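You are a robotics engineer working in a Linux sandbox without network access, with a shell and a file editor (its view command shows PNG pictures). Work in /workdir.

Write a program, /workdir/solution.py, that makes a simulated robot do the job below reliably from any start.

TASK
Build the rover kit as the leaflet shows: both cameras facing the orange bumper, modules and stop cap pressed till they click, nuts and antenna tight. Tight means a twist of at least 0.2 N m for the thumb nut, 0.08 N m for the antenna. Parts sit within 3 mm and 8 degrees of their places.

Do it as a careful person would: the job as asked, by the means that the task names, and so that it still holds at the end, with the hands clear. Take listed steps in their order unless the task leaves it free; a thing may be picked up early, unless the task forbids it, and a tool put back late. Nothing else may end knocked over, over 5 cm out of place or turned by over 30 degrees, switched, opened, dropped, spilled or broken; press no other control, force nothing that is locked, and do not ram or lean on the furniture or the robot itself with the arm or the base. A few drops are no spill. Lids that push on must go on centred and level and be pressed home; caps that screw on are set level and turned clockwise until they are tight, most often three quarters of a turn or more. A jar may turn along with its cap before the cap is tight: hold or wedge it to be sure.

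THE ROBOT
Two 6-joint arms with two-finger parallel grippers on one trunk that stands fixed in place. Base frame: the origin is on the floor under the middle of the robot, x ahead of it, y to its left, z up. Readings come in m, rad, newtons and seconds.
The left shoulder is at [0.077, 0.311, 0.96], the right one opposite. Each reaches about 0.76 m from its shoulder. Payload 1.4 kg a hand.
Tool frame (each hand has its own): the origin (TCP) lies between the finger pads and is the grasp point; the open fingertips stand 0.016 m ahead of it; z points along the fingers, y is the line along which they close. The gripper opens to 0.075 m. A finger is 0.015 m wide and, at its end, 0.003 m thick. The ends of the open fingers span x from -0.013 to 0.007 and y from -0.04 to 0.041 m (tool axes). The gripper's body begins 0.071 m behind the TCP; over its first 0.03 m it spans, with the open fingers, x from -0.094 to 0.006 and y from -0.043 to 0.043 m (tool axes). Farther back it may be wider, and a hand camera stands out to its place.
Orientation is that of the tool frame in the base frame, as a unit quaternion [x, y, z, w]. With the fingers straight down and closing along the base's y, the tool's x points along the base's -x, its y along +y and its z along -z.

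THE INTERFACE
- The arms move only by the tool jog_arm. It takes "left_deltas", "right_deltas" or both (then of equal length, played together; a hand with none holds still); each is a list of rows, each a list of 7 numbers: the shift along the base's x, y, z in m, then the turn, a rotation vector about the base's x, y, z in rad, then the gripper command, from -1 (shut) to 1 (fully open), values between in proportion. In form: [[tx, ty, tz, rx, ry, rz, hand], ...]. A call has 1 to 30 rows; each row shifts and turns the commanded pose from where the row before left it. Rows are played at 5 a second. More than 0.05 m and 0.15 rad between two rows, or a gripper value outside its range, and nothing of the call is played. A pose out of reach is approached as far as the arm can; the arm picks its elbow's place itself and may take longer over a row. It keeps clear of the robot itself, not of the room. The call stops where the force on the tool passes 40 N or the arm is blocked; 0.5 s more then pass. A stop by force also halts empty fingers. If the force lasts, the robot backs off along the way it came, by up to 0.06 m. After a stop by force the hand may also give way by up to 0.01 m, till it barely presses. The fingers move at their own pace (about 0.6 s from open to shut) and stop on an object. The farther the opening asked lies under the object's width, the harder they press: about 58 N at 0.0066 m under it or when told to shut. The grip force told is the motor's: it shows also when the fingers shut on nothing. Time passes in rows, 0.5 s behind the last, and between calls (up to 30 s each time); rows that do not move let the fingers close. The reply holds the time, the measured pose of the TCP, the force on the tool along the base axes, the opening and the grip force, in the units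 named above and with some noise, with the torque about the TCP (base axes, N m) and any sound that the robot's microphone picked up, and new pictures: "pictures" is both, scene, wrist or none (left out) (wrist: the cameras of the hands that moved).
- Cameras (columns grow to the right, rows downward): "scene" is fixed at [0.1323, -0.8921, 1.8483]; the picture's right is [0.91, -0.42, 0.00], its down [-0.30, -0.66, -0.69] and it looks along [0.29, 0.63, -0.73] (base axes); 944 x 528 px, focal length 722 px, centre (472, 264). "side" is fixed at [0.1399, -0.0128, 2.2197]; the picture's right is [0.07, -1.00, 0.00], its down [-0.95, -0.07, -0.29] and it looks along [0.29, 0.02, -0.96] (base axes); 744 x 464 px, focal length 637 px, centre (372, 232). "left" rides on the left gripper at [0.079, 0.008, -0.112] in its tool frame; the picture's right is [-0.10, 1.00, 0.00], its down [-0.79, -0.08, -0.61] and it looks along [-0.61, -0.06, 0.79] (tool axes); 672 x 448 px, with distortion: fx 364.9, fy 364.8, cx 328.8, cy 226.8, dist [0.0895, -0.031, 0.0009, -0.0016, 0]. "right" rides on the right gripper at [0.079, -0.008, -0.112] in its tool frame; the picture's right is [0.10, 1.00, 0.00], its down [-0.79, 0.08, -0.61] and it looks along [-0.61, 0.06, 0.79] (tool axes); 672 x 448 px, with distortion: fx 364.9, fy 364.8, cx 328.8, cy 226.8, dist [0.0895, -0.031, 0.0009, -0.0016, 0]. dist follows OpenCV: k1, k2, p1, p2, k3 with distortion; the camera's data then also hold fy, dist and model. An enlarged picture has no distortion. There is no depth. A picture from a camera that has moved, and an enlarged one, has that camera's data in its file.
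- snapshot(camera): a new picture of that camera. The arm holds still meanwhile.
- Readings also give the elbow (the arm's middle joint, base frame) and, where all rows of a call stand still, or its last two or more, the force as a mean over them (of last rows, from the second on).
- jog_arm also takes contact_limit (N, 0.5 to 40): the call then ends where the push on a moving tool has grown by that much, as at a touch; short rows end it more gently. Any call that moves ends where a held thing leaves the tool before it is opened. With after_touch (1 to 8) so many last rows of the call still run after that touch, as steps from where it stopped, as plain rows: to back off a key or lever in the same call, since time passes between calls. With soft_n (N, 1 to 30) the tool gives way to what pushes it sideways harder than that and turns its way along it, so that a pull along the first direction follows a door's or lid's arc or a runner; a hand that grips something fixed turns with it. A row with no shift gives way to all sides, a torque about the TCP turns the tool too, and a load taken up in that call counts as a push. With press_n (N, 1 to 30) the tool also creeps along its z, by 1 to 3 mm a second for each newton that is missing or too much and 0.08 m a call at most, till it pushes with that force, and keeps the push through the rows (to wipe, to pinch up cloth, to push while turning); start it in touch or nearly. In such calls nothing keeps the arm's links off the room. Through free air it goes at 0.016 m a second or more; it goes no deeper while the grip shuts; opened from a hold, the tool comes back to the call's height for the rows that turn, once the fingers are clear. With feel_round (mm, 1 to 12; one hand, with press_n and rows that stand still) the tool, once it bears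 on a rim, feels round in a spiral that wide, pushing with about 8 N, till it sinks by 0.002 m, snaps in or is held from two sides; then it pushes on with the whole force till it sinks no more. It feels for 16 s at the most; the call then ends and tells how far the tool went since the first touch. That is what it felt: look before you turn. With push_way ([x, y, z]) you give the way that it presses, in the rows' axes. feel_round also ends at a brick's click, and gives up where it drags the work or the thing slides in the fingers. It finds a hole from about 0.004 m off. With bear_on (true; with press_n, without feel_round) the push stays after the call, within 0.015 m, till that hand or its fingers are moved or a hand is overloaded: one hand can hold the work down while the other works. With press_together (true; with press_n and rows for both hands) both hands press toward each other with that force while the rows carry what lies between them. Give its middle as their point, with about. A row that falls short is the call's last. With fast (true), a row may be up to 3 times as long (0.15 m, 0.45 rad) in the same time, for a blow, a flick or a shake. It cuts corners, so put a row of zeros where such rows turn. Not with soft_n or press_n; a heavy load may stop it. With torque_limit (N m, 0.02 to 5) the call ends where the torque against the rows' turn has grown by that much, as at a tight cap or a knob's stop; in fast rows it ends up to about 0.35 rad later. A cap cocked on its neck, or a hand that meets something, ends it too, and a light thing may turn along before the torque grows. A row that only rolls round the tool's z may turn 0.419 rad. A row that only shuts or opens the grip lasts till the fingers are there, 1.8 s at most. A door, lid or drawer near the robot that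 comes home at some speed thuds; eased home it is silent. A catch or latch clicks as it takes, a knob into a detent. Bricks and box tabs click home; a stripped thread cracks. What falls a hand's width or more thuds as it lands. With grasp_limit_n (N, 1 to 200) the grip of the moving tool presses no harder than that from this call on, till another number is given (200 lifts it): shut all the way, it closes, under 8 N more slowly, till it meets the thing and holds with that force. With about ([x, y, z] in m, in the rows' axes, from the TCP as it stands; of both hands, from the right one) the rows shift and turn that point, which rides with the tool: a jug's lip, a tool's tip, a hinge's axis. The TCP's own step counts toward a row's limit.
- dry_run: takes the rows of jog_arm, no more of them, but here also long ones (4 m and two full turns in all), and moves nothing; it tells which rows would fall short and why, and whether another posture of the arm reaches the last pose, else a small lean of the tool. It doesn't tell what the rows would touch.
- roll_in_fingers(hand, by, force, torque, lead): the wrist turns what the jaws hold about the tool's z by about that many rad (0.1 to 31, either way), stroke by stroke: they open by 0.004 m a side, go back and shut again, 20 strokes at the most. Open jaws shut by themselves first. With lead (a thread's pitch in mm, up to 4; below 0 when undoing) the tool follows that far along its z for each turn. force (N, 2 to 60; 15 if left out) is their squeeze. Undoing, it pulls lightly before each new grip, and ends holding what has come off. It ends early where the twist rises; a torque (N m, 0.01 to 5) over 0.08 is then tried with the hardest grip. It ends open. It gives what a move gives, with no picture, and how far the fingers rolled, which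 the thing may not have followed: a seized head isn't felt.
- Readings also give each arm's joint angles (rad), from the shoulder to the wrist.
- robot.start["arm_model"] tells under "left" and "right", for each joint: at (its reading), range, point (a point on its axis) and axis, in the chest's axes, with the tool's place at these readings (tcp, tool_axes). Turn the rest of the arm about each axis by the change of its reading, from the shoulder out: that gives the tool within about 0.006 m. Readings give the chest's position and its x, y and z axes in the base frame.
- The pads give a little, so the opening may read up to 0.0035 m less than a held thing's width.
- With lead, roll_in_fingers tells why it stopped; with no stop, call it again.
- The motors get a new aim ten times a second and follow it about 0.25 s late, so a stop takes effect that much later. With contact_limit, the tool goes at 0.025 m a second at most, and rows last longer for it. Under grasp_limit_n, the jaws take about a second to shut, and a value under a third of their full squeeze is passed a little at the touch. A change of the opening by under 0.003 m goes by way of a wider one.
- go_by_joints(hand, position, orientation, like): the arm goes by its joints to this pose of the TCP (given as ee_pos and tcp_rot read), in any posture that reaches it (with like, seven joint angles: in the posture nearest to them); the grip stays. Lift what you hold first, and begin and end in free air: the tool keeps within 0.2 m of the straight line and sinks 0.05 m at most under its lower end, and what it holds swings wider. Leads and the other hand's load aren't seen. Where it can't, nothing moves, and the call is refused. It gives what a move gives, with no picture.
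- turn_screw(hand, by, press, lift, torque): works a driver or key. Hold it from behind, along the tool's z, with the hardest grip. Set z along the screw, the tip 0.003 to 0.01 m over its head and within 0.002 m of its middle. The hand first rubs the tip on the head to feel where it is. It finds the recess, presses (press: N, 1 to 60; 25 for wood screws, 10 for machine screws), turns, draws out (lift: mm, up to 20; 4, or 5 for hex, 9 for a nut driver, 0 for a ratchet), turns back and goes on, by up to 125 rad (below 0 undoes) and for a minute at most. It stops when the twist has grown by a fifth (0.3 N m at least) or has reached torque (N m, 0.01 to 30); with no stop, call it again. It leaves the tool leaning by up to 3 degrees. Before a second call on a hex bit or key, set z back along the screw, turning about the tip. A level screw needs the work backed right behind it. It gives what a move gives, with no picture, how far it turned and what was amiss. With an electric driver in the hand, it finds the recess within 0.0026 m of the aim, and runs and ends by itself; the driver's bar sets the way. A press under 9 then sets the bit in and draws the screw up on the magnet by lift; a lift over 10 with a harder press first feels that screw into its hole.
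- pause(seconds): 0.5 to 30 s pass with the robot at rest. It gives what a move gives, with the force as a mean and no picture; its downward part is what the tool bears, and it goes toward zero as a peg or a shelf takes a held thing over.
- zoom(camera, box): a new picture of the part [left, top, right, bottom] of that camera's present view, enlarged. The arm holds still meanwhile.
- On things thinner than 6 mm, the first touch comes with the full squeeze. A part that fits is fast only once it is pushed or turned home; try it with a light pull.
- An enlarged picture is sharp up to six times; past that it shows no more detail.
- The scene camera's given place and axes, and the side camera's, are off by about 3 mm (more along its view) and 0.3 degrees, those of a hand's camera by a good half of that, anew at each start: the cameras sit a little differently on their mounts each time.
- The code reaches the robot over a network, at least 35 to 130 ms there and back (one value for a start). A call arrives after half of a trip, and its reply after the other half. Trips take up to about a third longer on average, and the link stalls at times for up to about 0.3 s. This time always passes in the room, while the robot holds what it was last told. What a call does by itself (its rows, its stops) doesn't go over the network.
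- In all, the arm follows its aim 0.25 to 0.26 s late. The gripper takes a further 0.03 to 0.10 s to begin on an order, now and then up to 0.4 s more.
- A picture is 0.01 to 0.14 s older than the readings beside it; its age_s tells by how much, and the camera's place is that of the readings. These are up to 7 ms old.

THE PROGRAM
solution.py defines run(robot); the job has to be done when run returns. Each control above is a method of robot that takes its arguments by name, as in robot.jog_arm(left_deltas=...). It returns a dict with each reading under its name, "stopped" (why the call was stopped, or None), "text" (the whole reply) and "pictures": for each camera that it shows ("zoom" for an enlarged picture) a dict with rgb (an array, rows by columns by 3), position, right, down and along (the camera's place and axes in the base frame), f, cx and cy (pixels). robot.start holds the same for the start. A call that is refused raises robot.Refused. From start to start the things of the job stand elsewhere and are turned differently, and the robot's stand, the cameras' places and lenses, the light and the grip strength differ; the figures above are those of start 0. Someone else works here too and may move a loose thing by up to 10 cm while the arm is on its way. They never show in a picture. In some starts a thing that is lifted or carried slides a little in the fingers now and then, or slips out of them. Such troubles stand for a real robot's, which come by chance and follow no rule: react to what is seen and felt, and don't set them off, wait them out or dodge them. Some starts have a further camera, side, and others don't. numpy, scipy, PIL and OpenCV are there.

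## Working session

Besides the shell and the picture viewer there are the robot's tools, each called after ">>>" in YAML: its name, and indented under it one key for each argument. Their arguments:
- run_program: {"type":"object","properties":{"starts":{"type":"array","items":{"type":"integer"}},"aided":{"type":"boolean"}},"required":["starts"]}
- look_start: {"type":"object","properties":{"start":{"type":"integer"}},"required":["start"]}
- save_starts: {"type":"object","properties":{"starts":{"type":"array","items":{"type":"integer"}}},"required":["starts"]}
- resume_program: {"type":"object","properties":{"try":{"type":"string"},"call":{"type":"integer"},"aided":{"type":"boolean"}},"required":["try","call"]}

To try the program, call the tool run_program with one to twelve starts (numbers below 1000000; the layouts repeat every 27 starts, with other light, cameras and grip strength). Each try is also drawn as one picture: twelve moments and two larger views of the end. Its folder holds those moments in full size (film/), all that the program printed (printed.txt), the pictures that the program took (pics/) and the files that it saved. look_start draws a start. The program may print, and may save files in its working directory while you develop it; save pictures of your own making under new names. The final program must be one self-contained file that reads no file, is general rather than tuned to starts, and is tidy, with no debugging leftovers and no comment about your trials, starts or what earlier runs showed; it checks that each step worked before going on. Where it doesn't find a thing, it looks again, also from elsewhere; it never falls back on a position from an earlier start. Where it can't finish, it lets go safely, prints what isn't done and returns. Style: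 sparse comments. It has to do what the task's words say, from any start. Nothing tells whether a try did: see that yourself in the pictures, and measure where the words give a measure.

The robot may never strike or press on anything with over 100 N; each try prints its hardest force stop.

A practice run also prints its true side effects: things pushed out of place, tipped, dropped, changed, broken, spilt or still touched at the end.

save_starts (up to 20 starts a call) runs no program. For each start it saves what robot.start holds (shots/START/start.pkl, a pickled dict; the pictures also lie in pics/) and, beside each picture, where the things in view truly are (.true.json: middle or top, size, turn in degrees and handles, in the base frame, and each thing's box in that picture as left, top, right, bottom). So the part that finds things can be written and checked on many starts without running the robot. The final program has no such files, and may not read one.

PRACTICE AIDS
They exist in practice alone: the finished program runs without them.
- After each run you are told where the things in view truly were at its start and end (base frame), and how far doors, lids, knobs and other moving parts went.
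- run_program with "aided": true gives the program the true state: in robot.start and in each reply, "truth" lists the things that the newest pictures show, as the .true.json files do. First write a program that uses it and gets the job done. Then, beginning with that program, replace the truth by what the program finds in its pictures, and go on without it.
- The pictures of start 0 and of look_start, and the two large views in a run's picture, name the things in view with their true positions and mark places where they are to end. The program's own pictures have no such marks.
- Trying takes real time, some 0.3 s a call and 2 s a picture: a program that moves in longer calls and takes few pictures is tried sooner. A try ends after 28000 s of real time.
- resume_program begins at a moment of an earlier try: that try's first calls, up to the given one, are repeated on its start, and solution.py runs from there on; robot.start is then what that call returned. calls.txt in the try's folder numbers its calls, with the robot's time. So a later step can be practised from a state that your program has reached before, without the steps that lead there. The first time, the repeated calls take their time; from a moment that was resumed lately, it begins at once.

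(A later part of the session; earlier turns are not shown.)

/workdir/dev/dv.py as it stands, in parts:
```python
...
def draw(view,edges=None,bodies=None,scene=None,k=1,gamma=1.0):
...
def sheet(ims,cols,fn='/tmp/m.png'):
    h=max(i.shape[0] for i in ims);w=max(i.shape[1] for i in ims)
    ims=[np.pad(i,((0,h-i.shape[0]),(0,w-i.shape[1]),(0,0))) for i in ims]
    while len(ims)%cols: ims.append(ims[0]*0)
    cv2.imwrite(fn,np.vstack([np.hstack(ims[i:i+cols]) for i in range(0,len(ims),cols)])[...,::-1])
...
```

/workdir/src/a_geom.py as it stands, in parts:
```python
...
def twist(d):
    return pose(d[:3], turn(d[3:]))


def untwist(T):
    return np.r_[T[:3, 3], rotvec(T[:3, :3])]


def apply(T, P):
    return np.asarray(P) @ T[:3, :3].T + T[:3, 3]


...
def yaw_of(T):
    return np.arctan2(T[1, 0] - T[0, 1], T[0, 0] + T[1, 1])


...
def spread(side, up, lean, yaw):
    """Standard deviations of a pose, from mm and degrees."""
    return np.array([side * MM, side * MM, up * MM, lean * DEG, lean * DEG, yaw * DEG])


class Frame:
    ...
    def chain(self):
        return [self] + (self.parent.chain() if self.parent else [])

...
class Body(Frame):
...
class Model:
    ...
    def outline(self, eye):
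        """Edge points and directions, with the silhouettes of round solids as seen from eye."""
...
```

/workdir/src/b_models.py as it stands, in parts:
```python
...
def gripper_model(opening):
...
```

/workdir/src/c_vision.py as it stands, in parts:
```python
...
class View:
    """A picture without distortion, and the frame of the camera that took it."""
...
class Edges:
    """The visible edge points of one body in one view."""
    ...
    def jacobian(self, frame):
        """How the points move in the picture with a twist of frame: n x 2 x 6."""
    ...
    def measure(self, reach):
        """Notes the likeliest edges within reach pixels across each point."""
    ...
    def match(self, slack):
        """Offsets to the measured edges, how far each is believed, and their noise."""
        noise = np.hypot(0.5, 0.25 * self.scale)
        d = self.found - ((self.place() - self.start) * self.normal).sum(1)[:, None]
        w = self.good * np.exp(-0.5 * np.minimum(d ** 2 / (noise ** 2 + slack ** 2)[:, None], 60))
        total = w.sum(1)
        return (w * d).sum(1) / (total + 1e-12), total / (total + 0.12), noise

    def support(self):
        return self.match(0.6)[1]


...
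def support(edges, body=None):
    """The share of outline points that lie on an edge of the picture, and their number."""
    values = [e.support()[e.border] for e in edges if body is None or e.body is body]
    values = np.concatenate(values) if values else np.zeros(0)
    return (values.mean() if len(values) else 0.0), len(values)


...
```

```bash
cd /workdir; cat dev/t4.py; cat dev/kin0.py; cat dev/kin1.py; cat dev/e5.py; cat dev/e2.py; cat dev/mont.py; cat runs/008_start0/calls.txt | head -30
```

```text
from dv import *
M=kit()
out={}
for s,runs in ((0,['006_start0','007_start0','004_start0']),(3,['006_start3']),(7,['006_start7'])):
    st=pickle.load(open(f'../shots/{s}/start.pkl','rb'))
    B=[Body(n,M[n],T) for n,T in truth(s)]
    cams={c:Frame(camera_pose(st['pictures'][c])) for c in('scene','side')}
    gain={c:View(p,Frame(camera_pose(p))).balance() for c,p in st['pictures'].items()}
    mount={h:inv(tcp(st,h))@camera_pose(st['pictures'][h]) for h in('left','right')}
    V=[];H=[]
    for run in runs:
        last=st
        for n,tag,k,r in pickle.load(open(f'../runs/{run}/log.pkl','rb')):
            if 'left_ee_pos' in r and n!='start': last=r
            if n not in('zoom','snapshot'): continue
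            c=k['camera']; p=list(r['pictures'].values())[0]
            if c in cams: v=View(p,cams[c]); V.append(v)
            else:
                if n=='snapshot':
                    tool=Frame(camera_pose(p)@inv(mount[c])); cam=Frame(mount[c],tool)
                    H.append(dict(h=c,tool=tool,read=tool.local.copy(),views=[],q=np.array(last[c+'_joint angles']),w=last[c+'_grip_width'],run=run))
                v=View(p,cam); H[-1]['views'].append(v)
            g=gain[c] if gain[c] is not None else np.ones(3,np.float32)
            v.image*=g
    for c in cams: search([v for v in V if v.frame is cams[c]][:6],B,B,cams[c],spread(3,5,.3,.3),500)
    fit(V,B,B,{c:spread(3,5,.3,.3) for c in cams.values()},10)
    sv=[v for v in V if v.frame is cams['side']]
    for n in('lidar','stop cap','nut'):
        for sc,T in candidates(sv,n,8):
            if -0.42<T[1,3]<-0.1 and all(np.linalg.norm(T[:2,3]-b.T[:2,3])>0.03 for b in B):
                b=Body(n,M[n],T); print(s,n,sc,T[:2,3],settle(V,b,B)); B.append(b); break
    sp=sorted([b for b in B if 'spacer' in b.name],key=lambda b:-b.T[1,3])
    d=(sp[5].T[:3,3]-sp[0].T[:3,3])/5; yaw=np.arctan2(d[1],d[0]); print(np.linalg.norm(d))
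    p=sp[0].T[:3,3]+6*d; B.append(Body('antenna',M['antenna'],flat(p[0],p[1],0.748,yaw)))
    p=sp[0].T[:3,3]+unit(d)*0.16; B.append(Body('rack',M['rack'],flat(p[0],p[1],0.74,yaw)))
    for x in H:
        G=B+[Body('g',gripper_model(x['w']),None,x['tool'])]
        search(x['views'][:1],B,G,x['tool'],spread(4,4,3,3),2500)
        E,C=fit(x['views'][:1],B,G,{x['tool']:spread(4,4,3,3)},8)
        d=untwist(inv(x['read'])@x['tool'].local); w=x['tool'].local[:3,3]-x['read'][:3,3]
        print(s,x['h'],x['q'][[0,1,3,4,5,6]].round(2),(w*1000).round(1),(d[3:]/DEG).round(1),'%.2f %d'%support(E))
    for v in V+[v for x in H for v in x["views"]]: v.slopes={}; v.image=v.image.astype(np.float16)
    pickle.dump((B,cams,V,H),open(f"/tmp/views{s}.pkl","wb"))
import numpy as np, pickle
from scipy.spatial.transform import Rotation as Rot
np.set_printoptions(precision=4,suppress=True,linewidth=160)
def rv(v): return Rot.from_rotvec(v).as_matrix()
class Kin:
    def __init__(s,m,chest):
        k=[0,1,3,4,5,6]
        s.at=np.array(m['at'])[k]; s.rng=np.array(m['range'])[k]
        s.pt=np.array(m['point'])[k]+chest; s.ax=np.array(m['axis'])[k]; s.ax/=np.linalg.norm(s.ax,axis=1)[:,None]
        s.p=np.array(m['tcp'])+chest; s.R=Rot.from_matrix(np.array(m['tool_axes']).T).as_matrix()
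    def fk(s,q):
        R=np.eye(3);t=np.zeros(3);P=[];A=[]
        for i in range(6):
            P.append(R@s.pt[i]+t);A.append(R@s.ax[i])
            r=rv(s.ax[i]*(q[i]-s.at[i]))
            t=R@(s.pt[i]-r@s.pt[i])+t;R=R@r
        return R@s.p+t,R@s.R,np.array(P),np.array(A)
    def ik(s,p,R,q):
        q=np.array(q,float)
        for it in range(80):
            a,B,P,A=s.fk(q)
            e=np.r_[p-a,0.2*Rot.from_matrix(R@B.T).as_rotvec()]
            if np.linalg.norm(e)<1e-5:break
            J=np.vstack([np.cross(A,a-P).T,0.2*A.T])
            d=np.linalg.solve(J.T@J+1e-4*np.eye(6),J.T@e)
            d*=min(1,0.4/np.abs(d).max())
            q=np.clip(q+d,s.rng[:,0],s.rng[:,1])
        return q,np.linalg.norm(e)
def ori(az,tilt,roll=0):
    R0=np.array([[-1,0,0],[0,1,0],[0,0,-1.]])
    return rv([0,0,az])@rv([0,-tilt,0])@R0@rv([0,0,roll])
if __name__=='__main__':
    d=pickle.load(open('../shots/0/start.pkl','rb'))
    K={h:Kin(d['arm_model'][h],np.array(d['chest position'])) for h in('left','right')}
    for h in K:
        k=K[h]; a,B,P,A=k.fk(np.array([0,0,np.pi/2,np.pi/2*0,np.pi/2,0]));print(h,a,'\n',B,'\n',P,'\n',A)
    k=K['left']
    for z in (0.76,0.8,0.88,0.95):
      for roll in (0,90,115):
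        out=[]
        for tilt in (0,15,30,45,60,75,90):
            best=0;q=k.at.copy();q[0]=0;q[5]=0
            for r in np.arange(0.35,0.8,0.005):
                q,e=k.ik(np.array([0.06+r,0.3,z]),ori(0,np.radians(tilt),np.radians(roll)),q)
                if e<1e-4: best=r
            out.append(round(float(best),3))
        print(z,roll,out)
class Kin:
    def __init__(s,m,chest):
        k=[0,1,3,4,5,6]
        s.at=np.array(m['at'])[k]; s.rng=np.array(m['range'])[k]
        s.pt=np.array(m['point'])[k]+chest; s.ax=np.array(m['axis'])[k]; s.ax/=np.linalg.norm(s.ax,axis=1)[:,None]
        s.p=np.array(m['tcp'])+chest; s.R=Rot.from_matrix(np.array(m['tool_axes']).T).as_matrix()
    def fk(s,q):
        R=np.eye(3);t=np.zeros(3);P=[];A=[]
        for i in range(6):
            P.append(R@s.pt[i]+t);A.append(R@s.ax[i])
            r=rv(s.ax[i]*(q[i]-s.at[i]))
            t=R@(s.pt[i]-r@s.pt[i])+t;R=R@r
        return R@s.p+t,R@s.R,np.array(P),np.array(A)
    def ik(s,p,R,q):
        q=np.array(q,float)
        for it in range(80):
            a,B,P,A=s.fk(q)
            e=np.r_[p-a,0.2*Rot.from_matrix(R@B.T).as_rotvec()]
            if np.linalg.norm(e)<1e-5:break
            J=np.vstack([np.cross(A,a-P).T,0.2*A.T])
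            d=np.linalg.solve(J.T@J+1e-4*np.eye(6),J.T@e)
            d*=min(1,0.4/np.abs(d).max())
            q=np.clip(q+d,s.rng[:,0],s.rng[:,1])
        return q,np.linalg.norm(e)
def run(robot):
    b=B(robot)
    P=np.array([0.60,0.15,1.15])
    d=P-robot.start['pictures']['side']['position']; d/=np.linalg.norm(d)
    x=d; y=np.array([0,1,0.]); y-=d*(y@d); y/=np.linalg.norm(y)
    R=np.stack([x,y,np.cross(x,y)],1)
    b.move('left',P,R,hold=2)
    c=P-0.09*R[:,2]
    b.zoom('side',c,3.5,'top_open')
    for g in (1,0,-1):
        b.move('left',g=g,hold=4); b.move('right',g=g,hold=4); b.snap('left','lg%d'%g); b.snap('right','rg%d'%g)
    b.zoom('side',c,3.5,'top_closed')
    b.move('left',R=R@rv([0,0,np.pi/2]),hold=2)
    b.zoom('side',c,3.5,'side_closed')
    b.move('left',R=R,hold=2)
    b.move('left',R=R@rv([0,0,-np.pi/2]),hold=2)
    b.zoom('side',c,3.5,'side_closed2')
    b.log.append(('start','',{},robot.start))
    b.save()
def run(robot):
    b=B(robot)
    P=np.array([0.611,0.109,0.85]); az=np.degrees(np.arctan2(P[1]-0.3,P[0]-0.06)); u=np.array([np.cos(np.radians(az)),np.sin(np.radians(az)),0])
    b.move('left',P-0.08*u+[0,0,0.08],ori(az,35),tag='a')
    b.move('left',P-0.05*u,ori(az,35),hold=2,tag='a')
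    b.snap('left','l_a')
    b.move('left',P+0.004*u,hold=2,tag='b',contact_limit=12)
    b.snap('left','l_b')
    b.move('left',g=-1,hold=4,tag='c')
    b.snap('left','l_c')
    b.zoom('scene',P,4.5,'s_c')
    for i in range(6):
        r=b.move('left',P+0.004*u-0.005*(i+1)*u,hold=2,tag='pull')
        if r['stopped']: break
    b.snap('left','l_d')
    b.zoom('scene',P,4.5,'s_d')
    b.move('left',g=1,hold=4,tag='e')
    b.move('left',P-0.1*u+[0,0,0.08],tag='f')
    b.save()
import sys,cv2,numpy as np
out,cols,w=sys.argv[1],int(sys.argv[2]),int(sys.argv[3])
ims=[cv2.imread(f) for f in sys.argv[4:]]
ims=[cv2.resize(i,(w,int(i.shape[0]*w/i.shape[1])),interpolation=cv2.INTER_AREA) for i in ims]
h=max(i.shape[0] for i in ims)
ims=[np.pad(i,((0,h-i.shape[0]),(0,0),(0,0))) for i in ims]
while len(ims)%cols: ims.append(ims[0]*0)
cv2.imwrite(out,np.vstack([np.hstack(ims[i:i+cols]) for i in range(0,len(ims),cols)]))
1 4.5 s jog_arm
2 4.5 s zoom
3 6.1 s jog_arm
4 7.7 s jog_arm
5 7.7 s snapshot
6 7.8 s snapshot
7 9.6 s jog_arm
8 11.4 s jog_arm
9 11.4 s snapshot
10 11.6 s snapshot
11 13.4 s jog_arm
12 15.1 s jog_arm
13 15.2 s snapshot
14 15.3 s snapshot
15 15.4 s zoom
16 19.4 s jog_arm
17 19.4 s zoom
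18 23.2 s jog_arm
19 27.0 s jog_arm
20 27.1 s zoom
```

View /workdir/start0/pics/000_scene.png

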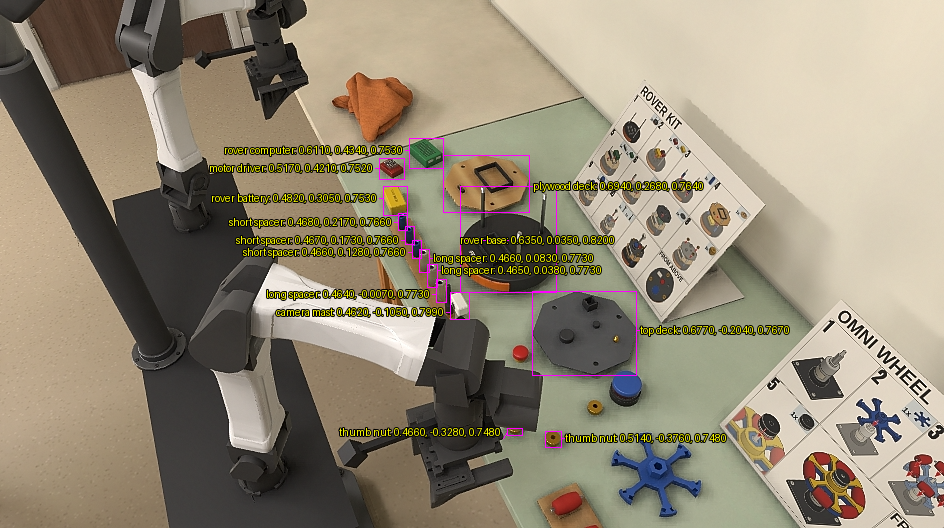

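View /workdir/start0/pics/000_side.png

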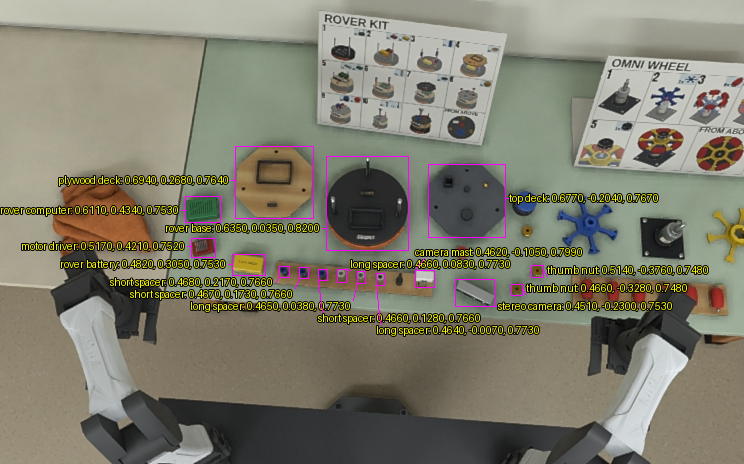

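```bash
cd /workdir; ls runs/001_start0 runs/004_start0 runs/005_start0 runs/007_start0 runs/006_start0 | head -150; ls pics
```

```text
runs/001_start0:
calls.txt
film
film.png
pics
printed.txt
solution.py
z_a.png
z_b.png
z_leaf.png
z_leaf0.png
z_leaf1.png
z_leaf2.png
z_leaf3.png
z_sleaf.png

runs/004_start0:
calls.txt
film
film.png
l_b.png
l_c.png
l_c_z.png
log.pkl
pics
printed.txt
r_d.png
r_e.png
r_e_z.png
r_f.png
r_g.png
r_g_z.png
r_g_z2.png
scene_hand.png
scene_plywood_deck.png
scene_rover_base.png
scene_top_deck.png
side_hand.png
side_plywood_deck.png
side_rover_base.png
side_top_deck.png
solution.py

runs/005_start0:
calls.txt
film
film.png
l_a.png
l_b.png
l_c.png
l_d.png
log.pkl
pics
printed.txt
s_c.png
s_d.png
solution.py

runs/006_start0:
calls.txt
film
film.png
log.pkl
pics
printed.txt
solution.py

runs/007_start0:
calls.txt
film
film.png
l1.png
l1_0.png
l2.png
l2_0.png
l3.png
l3_0.png
log.pkl
pics
printed.txt
r1.png
r1_0.png
r1_1.png
r1_2.png
r2.png
r2_0.png
r3.png
r3_0.png
solution.py
```

```bash
cd /workdir/runs; python3 ../dev/mont.py /tmp/m1.png 2 744 001_start0/z_leaf0.png 001_start0/z_leaf1.png 001_start0/z_leaf2.png 001_start0/z_leaf3.png; python3 ../dev/mont.py /tmp/m2.png 3 560 007_start0/l1_0.png 007_start0/l2_0.png 007_start0/l3_0.png 007_start0/r1_0.png 007_start0/r1_1.png 007_start0/r1_2.png 007_start0/r2_0.png 007_start0/r3_0.png 004_start0/r_g_z.png
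```

```text
(no output)
```

View /tmp/m1.png

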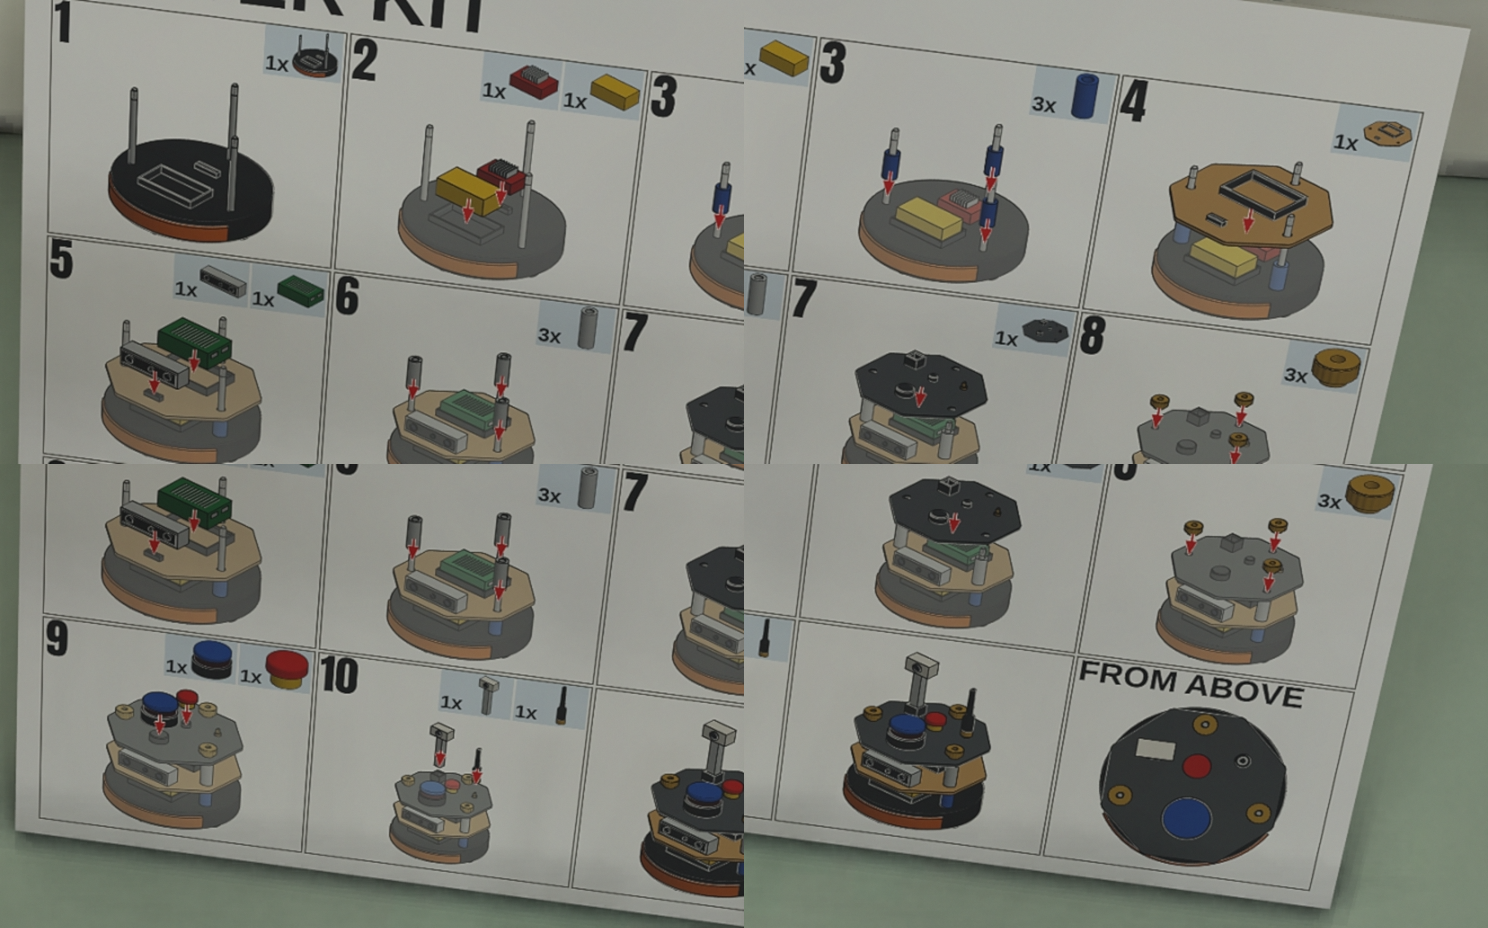

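View /tmp/m2.png

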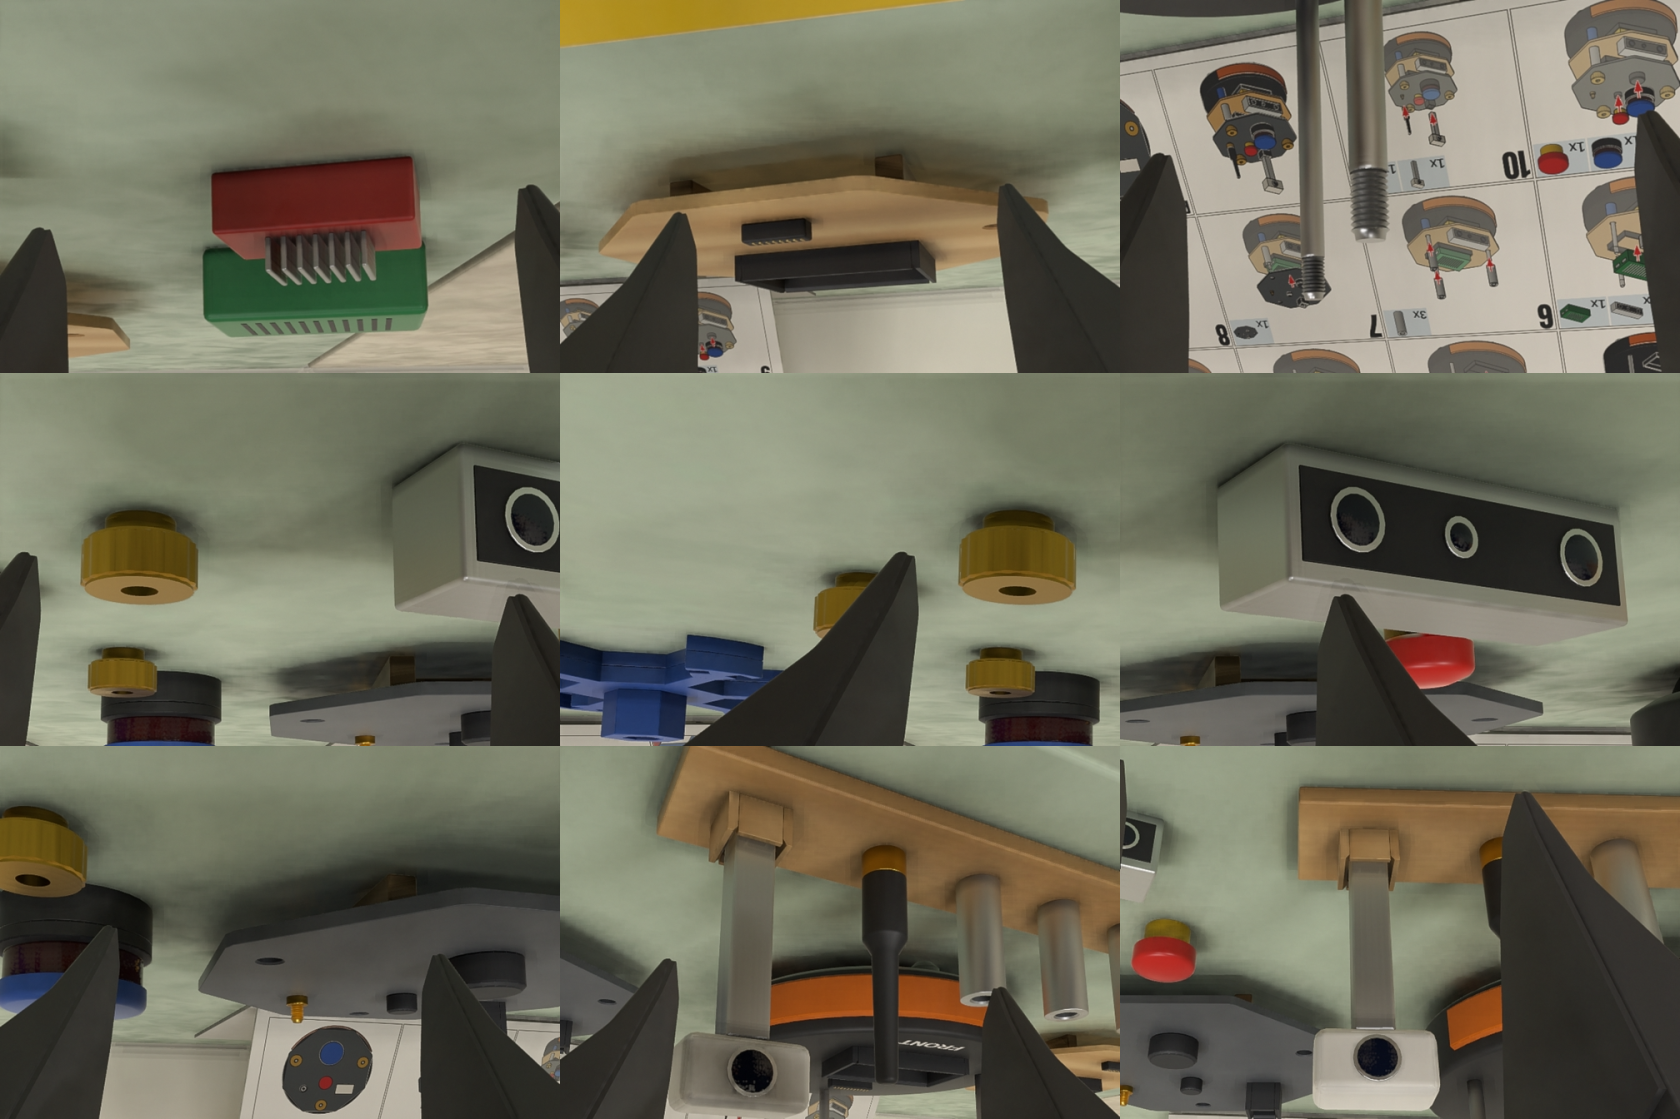

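```bash
cd /workdir/dev; cat > t5.py <<'E'
from dv import *
# pixel centre convention: register zooms against their snapshots
for s in (0,3):
    B,cams,V,H=pickle.load(open(f'/tmp/views{s}.pkl','rb'))
    out=[]
    for x in H:
        if len(x['views'])<2: continue
        a=x['views'][0]
        for z in x['views'][1:]:
            k=z.f/a.f
            Mx=np.array([[1/k,0,a.centre[0]-z.centre[0]/k],[0,1/k,a.centre[1]-z.centre[1]/k]])
            w=cv2.warpAffine(a.rgb.astype(np.float32).mean(2),Mx,tuple(z.size),flags=cv2.INTER_CUBIC|cv2.WARP_INVERSE_MAP)
            zz=cv2.GaussianBlur(z.rgb.astype(np.float32).mean(2),(0,0),0.7*k)
            try:
                cc,W=cv2.findTransformECC(zz,w,np.eye(2,3,dtype=np.float32),cv2.MOTION_TRANSLATION)
                out.append((k,cc,*(W[:,2]/k)))
            except Exception as e: pass
    print(np.array(out).round(2)[:20])
    st=pickle.load(open(f'../shots/{s}/start.pkl','rb'))
    for c in cams:
        a=View(st['pictures'][c],cams[c]); out=[]
        for z in [v for v in V if v.frame is cams[c] and v.f>a.f*1.5][:5]:
            k=z.f/a.f
            Mx=np.array([[1/k,0,a.centre[0]-z.centre[0]/k],[0,1/k,a.centre[1]-z.centre[1]/k]])
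            w=cv2.warpAffine(a.rgb.astype(np.float32).mean(2),Mx,tuple(z.size),flags=cv2.INTER_CUBIC|cv2.WARP_INVERSE_MAP)
            zz=cv2.GaussianBlur(z.rgb.astype(np.float32).mean(2),(0,0),0.7*k)
            try:
                cc,W=cv2.findTransformECC(zz,w,np.eye(2,3,dtype=np.float32),cv2.MOTION_TRANSLATION)
                out.append((k,cc,*(W[:,2]/k)))
            except Exception as e: pass
        print(c,np.array(out).round(2))
E
python3 t5.py
```

```text
[[3.02 0.99 0.06 0.15]
 [3.03 0.99 0.01 0.2 ]
 [3.03 0.99 0.08 0.07]
 [2.02 1.   0.01 0.1 ]
 [2.03 0.99 0.05 0.12]
 [3.02 0.99 0.15 0.11]
 [2.02 1.   0.06 0.13]
 [3.02 1.   0.09 0.08]
 [2.03 1.   0.07 0.07]
 [2.02 1.   0.02 0.07]
 [2.52 0.99 0.1  0.13]
 [3.03 1.   0.07 0.08]]
scene [[ 4.5   0.79 -0.05 -0.02]
 [ 4.51  0.97 -0.01 -0.02]
 [ 4.5   0.64  0.07  0.02]
 [ 4.51  0.97 -0.02 -0.03]
 [ 4.51  0.55 -0.25  0.27]]
side [[ 4.48  0.99  0.05  0.07]
 [ 4.51  0.99  0.04  0.08]
 [ 4.51  0.99 -0.03 -0.04]
 [ 4.48  0.59 -0.14  0.65]
 [ 4.51  0.98 -0.   -0.01]]
[]
scene [[ 4.51  0.94  0.02 -0.  ]
 [ 4.51  0.95  0.02 -0.  ]
 [ 4.49  0.96 -0.03  0.07]
 [ 4.49  0.69  0.33  0.06]
 [ 4.49  0.4   0.32  0.08]]
side [[ 4.5   0.97  0.14 -0.09]
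 [ 4.5   0.96  0.12  0.02]
 [ 4.5   0.97  0.04  0.13]
 [ 4.48  0.9   0.01  0.08]
 [ 4.46  0.65  0.12 -0.42]]
```

```bash
cd /workdir/dev; cat > bundle.py <<'E'
from dv import *
def bundle(sets,D,keys,reach=5,iters=2,sig=3.0,verbose=True):
    """sets: list of (bodies, [(view, scene_extra)], free dict, priors dict)"""
    D0=dict(D); D=dict(D)
    for it in range(iters):
        M=kit(D); Md={k:kit({**D,k:D[k]+1e-4}) for k in keys}
        x=np.zeros(len(keys))
        frames=[f for s in sets for f in s[2]]; idx={id(f):len(keys)+6*i for i,f in enumerate(frames)}
        N=len(keys)+6*len(frames); items=[]
        for B,views,free,pri in sets:
            for b in B: b.model=M[b.name]
            for v,extra in views:
                for b in B:
                    e=Edges(v,b,B+extra)
                    if len(e)<4: continue
                    e.measure(reach)
                    eye=apply(inv(b.T),v.frame.T[:3,3]); dP={}
                    for j,k in enumerate(keys):
                        P=Md[k][b.name].outline(eye)[0]
                        if len(P)!=len(b.model.outline(eye)[0]) if False else False: continue
                        if len(P)>e.index.max():
                            d=(P[e.index]-e.points)/1e-4
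                            if 1e-6<np.abs(d).max()<0.01: dP[j]=d
                    items.append((e,e.points.copy(),dP,[f for f in free if f in b.chain() or f in v.frame.chain()]))
        for slack in np.geomspace(reach/2.5,0.4,6):
            H=np.zeros((N,N)); g=np.zeros(N)
            for j,k in enumerate(keys): H[j,j]=1/sig**2; g[j]=(D0[k]-D[k]-x[j])/sig**2
            for B,views,free,pri in sets:
                for f in free:
                    i=idx[id(f)]; st=1/np.maximum(free[f],1e-6)**2
                    H[i:i+6,i:i+6]+=np.diag(st); g[i:i+6]+=st*untwist(inv(f.local)@pri[f])
            for e,P0,dP,fr in items:
                e.points=P0+sum(d*x[j] for j,d in dP.items()) if dP else P0
                d,belief,noise=e.match(slack)
                Js=[];at=[]
                Jb=(e.jacobian(e.body)*e.normal[:,:,None]).sum(1)
                for j,dp in dP.items(): Js.append((Jb[:,:3]*dp).sum(1)[:,None]); at.append([j])
                for f in fr:
                    J=e.jacobian(f)
                    if J is not None: Js.append((J*e.normal[:,:,None]).sum(1)); at.append(idx[id(f)]+np.arange(6))
                if not Js: continue
                J=np.hstack(Js); at=np.concatenate(at); w=0.3*belief/(noise**2+0.3*slack**2)
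                H[np.ix_(at,at)]+=J.T@(w[:,None]*J); g[at]+=J.T@(w*d)
            step=np.linalg.solve(H,g); x+=step[:len(keys)]
            for f in frames: i=idx[id(f)]; f.local=f.local@twist(step[i:i+6])
        C=np.sqrt(np.diag(np.linalg.inv(H)))
        for j,k in enumerate(keys): D[k]=D[k]+x[j]
        if verbose: print(' '.join(f'{k}={D[k]:.2f}({C[j]:.2f})' for j,k in enumerate(keys)),flush=True); print('support',np.concatenate([e.support() for e,*_ in items]).mean())
    M=kit(D)
    for B,*_ in sets:
        for b in B: b.model=M[b.name]
    return D
def load(s):
    B,cams,V,H=pickle.load(open(f'/tmp/views{s}.pkl','rb'))
    views=[(v,[]) for v in V]
    free={c:spread(3,5,.3,.3) for c in cams.values()}
    for x in H:
        g=Body('g',gripper_model(x['w']),None,x['tool'])
        views+=[(v,[g]) for v in x['views']]; free[x['tool']]=spread(4,4,3,3)
    for v,_ in views: v.image=v.image.astype(np.float32)
    for b in B: free[b]=spread(0.7 if b.name not in('base','lidar','stop cap','antenna','rack','top deck','plywood deck') else 2,0,0,0 if b.name in ROUND else 1)
    return (B,views,free,{f:f.local.copy() for f in free}),cams,V,H
E
cat > t6.py <<'E'
from bundle import *
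t=time.time()
S=[load(s) for s in (0,3,7)]
D1=bundle([s[0] for s in S],D,list(D),reach=7,iters=3)
print(time.time()-t)
pickle.dump(D1,open('/tmp/D1.pkl','wb'))
for s,(st,cams,V,H) in zip((0,3,7),S):
    for v,_ in st[1]: v.image=v.image.astype(np.float16)
    pickle.dump((st[0],cams,V,H),open(f"/tmp/views{s}.pkl","wb"))
E
timeout 570 python3 t6.py
```

```text
pX=74.85(0.02) pY=-22.15(0.02) pB=78.87(0.03) bt=48.56(0.02) bl=15.95(0.04) br=98.55(0.02) ur=101.52(0.03) ul=20.16(0.04) uh=40.62(0.04) ua=62.04(0.03) ty=-34.96(0.02) tl=77.93(0.04) tw=46.12(0.03) th=10.41(0.02) hy=30.90(0.05) hl=31.79(0.13) hw=7.39(0.08) hh=4.20(0.07) oc=93.27(0.02) dt=4.67(0.02) hr=4.36(0.02) cy=20.35(0.02) cl=84.81(0.04) cw=58.55(0.03) ch=12.04(0.02) sy=-64.38(0.04) sl=23.63(0.10) sw=7.42(0.07) sh=7.17(0.06) ly=-40.28(0.04) lr=13.85(0.02) lh=11.11(0.04) ey=26.44(0.06) er=6.86(0.04) eh=7.38(0.07) mx=-46.64(0.04) my=40.61(0.04) mw=21.80(0.04) mh=18.22(0.05) ax=46.43(0.05) ay=40.68(0.07) ar=4.75(0.05) ah=3.67(0.09) ar2=2.30(0.05) ah2=11.40(0.09) si=4.34(0.02) dh=15.40(0.05) fl=26.00(3.00) fw=22.00(3.00) nh=5.94(0.05) nr=7.82(0.07) ni=3.92(0.03) Lr=26.86(0.03) Lh=20.16(0.06) Lr2=24.19(0.09) Lh2=29.92(0.06) Lr3=25.31(0.03) Lh3=36.68(0.06) Cr=10.66(0.05) Ch=11.79(0.07) CR=14.58(0.02) CH=20.75(0.05) Mw=13.52(0.04) Mh=83.94(0.07) Ar=8.24(0.03) Ah=11.11(0.14) Ah2=30.82(0.97) Ah3=39.48(1.06) Ar2=5.06(0.08) Ar3=4.29(0.05) AH=70.91(0.17) rl=380.60(0.10) rw=52.16(0.02) rs=45.03(0.69) rm=53.04(2.96) rW=21.66(0.05) rH=21.37(0.06) r0=-159.96(2.96)
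support 0.6763294042100068
pX=74.92(0.02) pY=-22.25(0.02) pB=78.90(0.03) bt=48.87(0.02) bl=16.28(0.04) br=98.62(0.02) ur=101.61(0.03) ul=20.22(0.04) uh=40.90(0.04) ua=62.03(0.03) ty=-35.23(0.02) tl=77.95(0.04) tw=46.21(0.03) th=10.39(0.02) hy=30.31(0.05) hl=31.36(0.14) hw=6.41(0.08) hh=6.27(0.08) oc=93.37(0.02) dt=4.73(0.02) hr=4.64(0.02) cy=20.33(0.02) cl=84.91(0.04) cw=58.56(0.03) ch=11.91(0.02) sy=-64.46(0.04) sl=23.70(0.09) sw=7.66(0.07) sh=7.01(0.06) ly=-40.34(0.04) lr=13.91(0.02) lh=11.13(0.04) ey=26.46(0.06) er=6.94(0.03) eh=7.39(0.06) mx=-46.61(0.04) my=40.62(0.04) mw=21.80(0.04) mh=17.90(0.04) ax=46.52(0.05) ay=40.70(0.06) ar=4.83(0.05) ah=3.71(0.08) ar2=2.37(0.05) ah2=11.40(0.08) si=4.37(0.02) dh=15.39(0.05) fl=26.00(3.00) fw=22.00(3.00) nh=6.03(0.05) nr=7.84(0.07) ni=3.96(0.03) Lr=27.01(0.03) Lh=20.22(0.05) Lr2=24.15(0.09) Lh2=30.03(0.05) Lr3=25.52(0.03) Lh3=36.51(0.05) Cr=10.78(0.05) Ch=11.83(0.07) CR=14.71(0.02) CH=20.70(0.05) Mw=13.56(0.04) Mh=84.39(0.06) Ar=8.30(0.03) Ah=10.74(0.10) Ah2=34.31(0.46) Ah3=41.12(0.51) Ar2=4.86(0.07) Ar3=4.42(0.05) AH=71.27(0.15) rl=378.75(0.09) rw=52.24(0.02) rs=44.90(0.69) rm=53.02(2.96) rW=21.64(0.05) rH=21.56(0.06) r0=-159.98(2.96)
support 0.6934944529897608
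pX=74.93(0.02) pY=-22.26(0.02) pB=78.90(0.03) bt=48.90(0.02) bl=16.44(0.04) br=98.64(0.02) ur=101.63(0.03) ul=20.23(0.04) uh=40.96(0.04) ua=62.04(0.03) ty=-35.24(0.02) tl=77.97(0.04) tw=46.25(0.03) th=10.39(0.02) hy=29.43(0.05) hl=31.76(0.13) hw=5.94(0.07) hh=8.60(0.06) oc=93.39(0.02) dt=4.75(0.02) hr=4.64(0.02) cy=20.33(0.02) cl=84.93(0.04) cw=58.56(0.03) ch=11.90(0.02) sy=-64.49(0.04) sl=23.67(0.09) sw=7.69(0.07) sh=6.98(0.06) ly=-40.37(0.04) lr=13.92(0.02) lh=11.14(0.04) ey=26.45(0.06) er=6.94(0.03) eh=7.39(0.06) mx=-46.61(0.04) my=40.60(0.04) mw=21.79(0.04) mh=17.87(0.04) ax=46.55(0.05) ay=40.74(0.06) ar=4.83(0.05) ah=3.69(0.08) ar2=2.34(0.05) ah2=11.42(0.09) si=4.37(0.02) dh=15.38(0.05) fl=26.00(3.00) fw=22.00(3.00) nh=6.03(0.05) nr=7.86(0.07) ni=3.96(0.03) Lr=27.02(0.03) Lh=20.24(0.05) Lr2=24.12(0.09) Lh2=30.05(0.05) Lr3=25.54(0.03) Lh3=36.53(0.05) Cr=10.77(0.05) Ch=11.82(0.07) CR=14.70(0.02) CH=20.73(0.05) Mw=13.57(0.04) Mh=84.42(0.06) Ar=8.30(0.03) Ah=10.70(0.10) Ah2=33.87(0.45) Ah3=40.48(0.49) Ar2=4.83(0.07) Ar3=4.43(0.05) AH=71.44(0.15) rl=378.84(0.09) rw=52.25(0.02) rs=44.91(0.69) rm=53.02(2.96) rW=21.58(0.05) rH=21.57(0.06) r0=-159.98(2.96)
support 0.6957999062963692
245.3876302242279
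```

```bash
cd /workdir/dev; python3 - <<'E'
import json
for s in (0,3,7,11):
    for t in json.load(open(f'/workdir/shots/{s}/pics/000_side.true.json'))['things']:
        if s==0 or t['name'] in('rover base','plywood deck','top deck'): print(s,t)
E
```

```text
0 {'name': 'rover base', 'centre': [0.635, 0.035, 0.82], 'size': [0.196, 0.196, 0.16], 'yaw': -88.0, 'tilt': 0, 'foot_top_z': [0.74, 0.9], 'box': [326, 156, 408, 250]}
0 {'name': 'short spacer', 'centre': [0.468, 0.217, 0.766], 'size': [0.018, 0.018, 0.036], 'yaw': -91.0, 'tilt': 0, 'foot_top_z': [0.748, 0.784], 'box': [279, 266, 289, 277]}
0 {'name': 'long spacer', 'centre': [0.466, 0.083, 0.773], 'size': [0.018, 0.018, 0.05], 'yaw': -91.0, 'tilt': 0, 'foot_top_z': [0.748, 0.798], 'box': [337, 269, 346, 282]}
0 {'name': 'short spacer', 'centre': [0.467, 0.173, 0.766], 'size': [0.018, 0.018, 0.036], 'yaw': -91.0, 'tilt': 0, 'foot_top_z': [0.748, 0.784], 'box': [299, 267, 308, 278]}
0 {'name': 'long spacer', 'centre': [0.465, 0.038, 0.773], 'size': [0.018, 0.018, 0.05], 'yaw': -91.0, 'tilt': 0, 'foot_top_z': [0.748, 0.798], 'box': [357, 271, 365, 283]}
0 {'name': 'short spacer', 'centre': [0.466, 0.128, 0.766], 'size': [0.018, 0.018, 0.036], 'yaw': -91.0, 'tilt': 0, 'foot_top_z': [0.748, 0.784], 'box': [318, 269, 327, 280]}
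0 {'name': 'long spacer', 'centre': [0.464, -0.007, 0.773], 'size': [0.018, 0.018, 0.05], 'yaw': -91.0, 'tilt': 0, 'foot_top_z': [0.748, 0.798], 'box': [376, 273, 384, 285]}
0 {'name': 'plywood deck', 'centre': [0.694, 0.268, 0.764], 'size': [0.185, 0.185, 0.017], 'yaw': -87.0, 'tilt': 0, 'foot_top_z': [0.756, 0.773], 'box': [235, 146, 313, 218]}
0 {'name': 'top deck', 'centre': [0.677, -0.204, 0.767], 'size': [0.185, 0.185, 0.023], 'yaw': -89.0, 'tilt': 0, 'foot_top_z': [0.756, 0.779], 'box': [428, 164, 505, 237]}
0 {'name': 'rover battery', 'centre': [0.482, 0.305, 0.753], 'size': [0.07, 0.038, 0.026], 'yaw': -94.0, 'tilt': 0, 'foot_top_z': [0.74, 0.766], 'box': [232, 254, 265, 275]}
0 {'name': 'rover computer', 'centre': [0.611, 0.434, 0.753], 'size': [0.076, 0.05, 0.026], 'yaw': -78.0, 'tilt': 0, 'foot_top_z': [0.74, 0.766], 'box': [185, 196, 220, 222]}
0 {'name': 'camera mast', 'centre': [0.462, -0.105, 0.799], 'size': [0.04, 0.022, 0.102], 'yaw': -91.0, 'tilt': 0, 'foot_top_z': [0.748, 0.85], 'box': [415, 270, 434, 287]}
0 {'name': 'motor driver', 'centre': [0.517, 0.421, 0.752], 'size': [0.05, 0.034, 0.025], 'yaw': -72.0, 'tilt': 0, 'foot_top_z': [0.74, 0.765], 'box': [191, 238, 215, 257]}
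0 {'name': 'stereo camera', 'centre': [0.451, -0.23, 0.753], 'size': [0.088, 0.024, 0.026], 'yaw': -113.0, 'tilt': 0, 'foot_top_z': [0.74, 0.766], 'box': [455, 279, 494, 306]}
0 {'name': 'thumb nut', 'centre': [0.466, -0.328, 0.748], 'size': [0.026, 0.026, 0.016], 'yaw': 163.0, 'tilt': 0, 'foot_top_z': [0.74, 0.756], 'box': [511, 284, 522, 295]}
0 {'name': 'thumb nut', 'centre': [0.514, -0.376, 0.748], 'size': [0.026, 0.026, 0.016], 'yaw': -170.0, 'tilt': 0, 'foot_top_z': [0.74, 0.756], 'box': [531, 265, 543, 277]}
3 {'name': 'rover base', 'centre': [0.625, 0.051, 0.82], 'size': [0.196, 0.196, 0.16], 'yaw': -93.0, 'tilt': 0, 'foot_top_z': [0.74, 0.9], 'box': [328, 137, 407, 221]}
3 {'name': 'plywood deck', 'centre': [0.653, 0.268, 0.764], 'size': [0.185, 0.185, 0.017], 'yaw': -89.0, 'tilt': 0, 'foot_top_z': [0.756, 0.773], 'box': [247, 170, 325, 247]}
3 {'name': 'top deck', 'centre': [0.665, -0.175, 0.767], 'size': [0.185, 0.185, 0.023], 'yaw': -87.0, 'tilt': 0, 'foot_top_z': [0.756, 0.779], 'box': [402, 95, 478, 169]}
7 {'name': 'rover base', 'centre': [0.628, 0.05, 0.82], 'size': [0.196, 0.196, 0.16], 'yaw': -88.0, 'tilt': 0, 'foot_top_z': [0.74, 0.9], 'box': [344, 144, 425, 237]}
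7 {'name': 'plywood deck', 'centre': [0.668, 0.268, 0.764], 'size': [0.185, 0.185, 0.017], 'yaw': -94.0, 'tilt': 0, 'foot_top_z': [0.756, 0.773], 'box': [266, 125, 345, 198]}
7 {'name': 'top deck', 'centre': [0.669, -0.18, 0.767], 'size': [0.185, 0.185, 0.023], 'yaw': -100.0, 'tilt': 0, 'foot_top_z': [0.756, 0.779], 'box': [439, 168, 519, 246]}
11 {'name': 'rover base', 'centre': [0.636, 0.031, 0.82], 'size': [0.196, 0.196, 0.16], 'yaw': -93.0, 'tilt': 0, 'foot_top_z': [0.74, 0.9], 'box': [346, 253, 431, 339]}
11 {'name': 'plywood deck', 'centre': [0.664, 0.258, 0.764], 'size': [0.185, 0.185, 0.017], 'yaw': -84.0, 'tilt': 0, 'foot_top_z': [0.756, 0.773], 'box': [428, 217, 505, 288]}
11 {'name': 'top deck', 'centre': [0.681, -0.194, 0.767], 'size': [0.185, 0.185, 0.023], 'yaw': -87.0, 'tilt': 0, 'foot_top_z': [0.756, 0.779], 'box': [281, 331, 365, 419]}
```

```bash
cd /workdir/dev; cat > t7.py <<'E'
from bundle import *
D1=pickle.load(open('/tmp/D1.pkl','rb'))
st,cams,V,H=load(0)
B=st[0]
for b in B: print(b.name,b.T[:3,3],round(yaw_of(b.T)/DEG,1))
for i,x in enumerate(H): print(i,x['run'],x['h'],x['tool'].T[:3,3].round(3),len(x['views']))
E
python3 t7.py
```

```text
base [0.6366 0.0354 0.74  ] -87.7
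short spacer [0.468  0.2201 0.748 ] -91.0
long spacer [0.4654 0.0835 0.748 ] -91.0
short spacer [0.4671 0.1745 0.748 ] -91.0
long spacer [0.4646 0.0379 0.748 ] -91.0
short spacer [0.4663 0.129  0.748 ] -91.0
long spacer [ 0.4637 -0.0076  0.748 ] -91.0
plywood deck [0.696  0.2709 0.756 ] -87.5
top deck [ 0.6793 -0.2068  0.756 ] -88.6
battery [0.4815 0.3081 0.74  ] -94.6
computer [0.6125 0.4395 0.74  ] -78.1
mast [ 0.4617 -0.1068  0.748 ] -90.7
driver [0.5172 0.426  0.74  ] -72.3
stereo camera [ 0.4504 -0.2325  0.74  ] -113.0
nut [ 0.4659 -0.3322  0.74  ] 163.0
nut [ 0.5139 -0.3807  0.74  ] -170.0
lidar [ 0.6805 -0.3498  0.74  ] -90.0
stop cap [ 0.5452 -0.1995  0.74  ] -90.0
nut [ 0.6118 -0.3575  0.74  ] -90.0
antenna [ 0.4629 -0.0531  0.748 ] -91.0
rack [0.4647 0.0556 0.74  ] -91.0
0 006_start0 left [0.35  0.378 0.984] 1
1 006_start0 left [0.447 0.334 0.904] 1
2 006_start0 left [0.445 0.334 0.9  ] 1
3 006_start0 left [0.449 0.328 0.904] 1
4 006_start0 left [0.416 0.183 0.924] 1
5 006_start0 left [0.395 0.081 0.962] 1
6 006_start0 left [0.396 0.079 0.959] 1
7 006_start0 left [0.495 0.132 0.952] 1
8 006_start0 left [0.545 0.131 0.944] 1
9 006_start0 left [0.549 0.133 0.941] 1
10 006_start0 left [0.546 0.174 0.943] 1
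11 006_start0 left [0.548 0.279 0.885] 1
12 006_start0 left [0.547 0.381 0.852] 1
13 006_start0 left [0.495 0.338 0.898] 1
14 006_start0 left [0.343 0.28  0.861] 1
15 006_start0 right [ 0.348 -0.322  0.987] 1
16 006_start0 right [ 0.448 -0.273  0.905] 1
17 006_start0 right [ 0.452 -0.274  0.901] 1
18 006_start0 right [ 0.448 -0.275  0.9  ] 1
19 006_start0 right [ 0.42  -0.127  0.925] 1
20 006_start0 right [ 0.399 -0.023  0.964] 1
21 006_start0 right [ 0.4   -0.024  0.958] 1
22 006_start0 right [ 0.497 -0.075  0.953] 1
23 006_start0 right [ 0.547 -0.074  0.941] 1
24 006_start0 right [ 0.552 -0.074  0.942] 1
25 006_start0 right [ 0.548 -0.114  0.942] 1
26 006_start0 right [ 0.55  -0.219  0.881] 1
27 006_start0 right [ 0.549 -0.322  0.853] 1
28 006_start0 right [ 0.497 -0.279  0.899] 1
29 006_start0 right [ 0.348 -0.225  0.862] 1
30 007_start0 right [ 0.399 -0.303  0.786] 4
31 007_start0 right [ 0.58  -0.302  0.791] 2
32 007_start0 right [ 0.398 -0.104  0.842] 2
33 007_start0 left [0.416 0.401 0.785] 2
34 007_start0 left [0.559 0.305 0.786] 2
35 007_start0 left [0.568 0.133 0.905] 2
36 004_start0 left [0.445 0.205 0.985] 1
37 004_start0 left [0.496 0.125 0.955] 2
38 004_start0 right [ 0.416 -0.254  0.904] 1
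39 004_start0 right [ 0.517 -0.253  0.882] 2
40 004_start0 right [ 0.516 -0.253  0.882] 1
41 004_start0 right [ 0.328 -0.126  0.848] 3
```

```bash
cd /workdir/dev; cat > t7.py <<'E'
from bundle import *
st,cams,V,H=load(0)
B=st[0]
ims=[]
for i,j in ((30,1),(30,3),(31,1),(32,1),(33,1),(34,1),(37,1),(39,1),(41,1)):
    x=H[i]; g=Body('g',gripper_model(x['w']),None,x['tool'])
    ims.append(draw(x['views'][j],bodies=B,scene=B+[g],gamma=0.6)[::-1,::-1])
sheet(ims[:6],2,'/tmp/m1.png'); sheet(ims[6:]+[draw(H[8]['views'][0],bodies=B,gamma=.6)[::-1,::-1]],2,'/tmp/m2.png')
E
python3 t7.py
```

```text
(no output)
```

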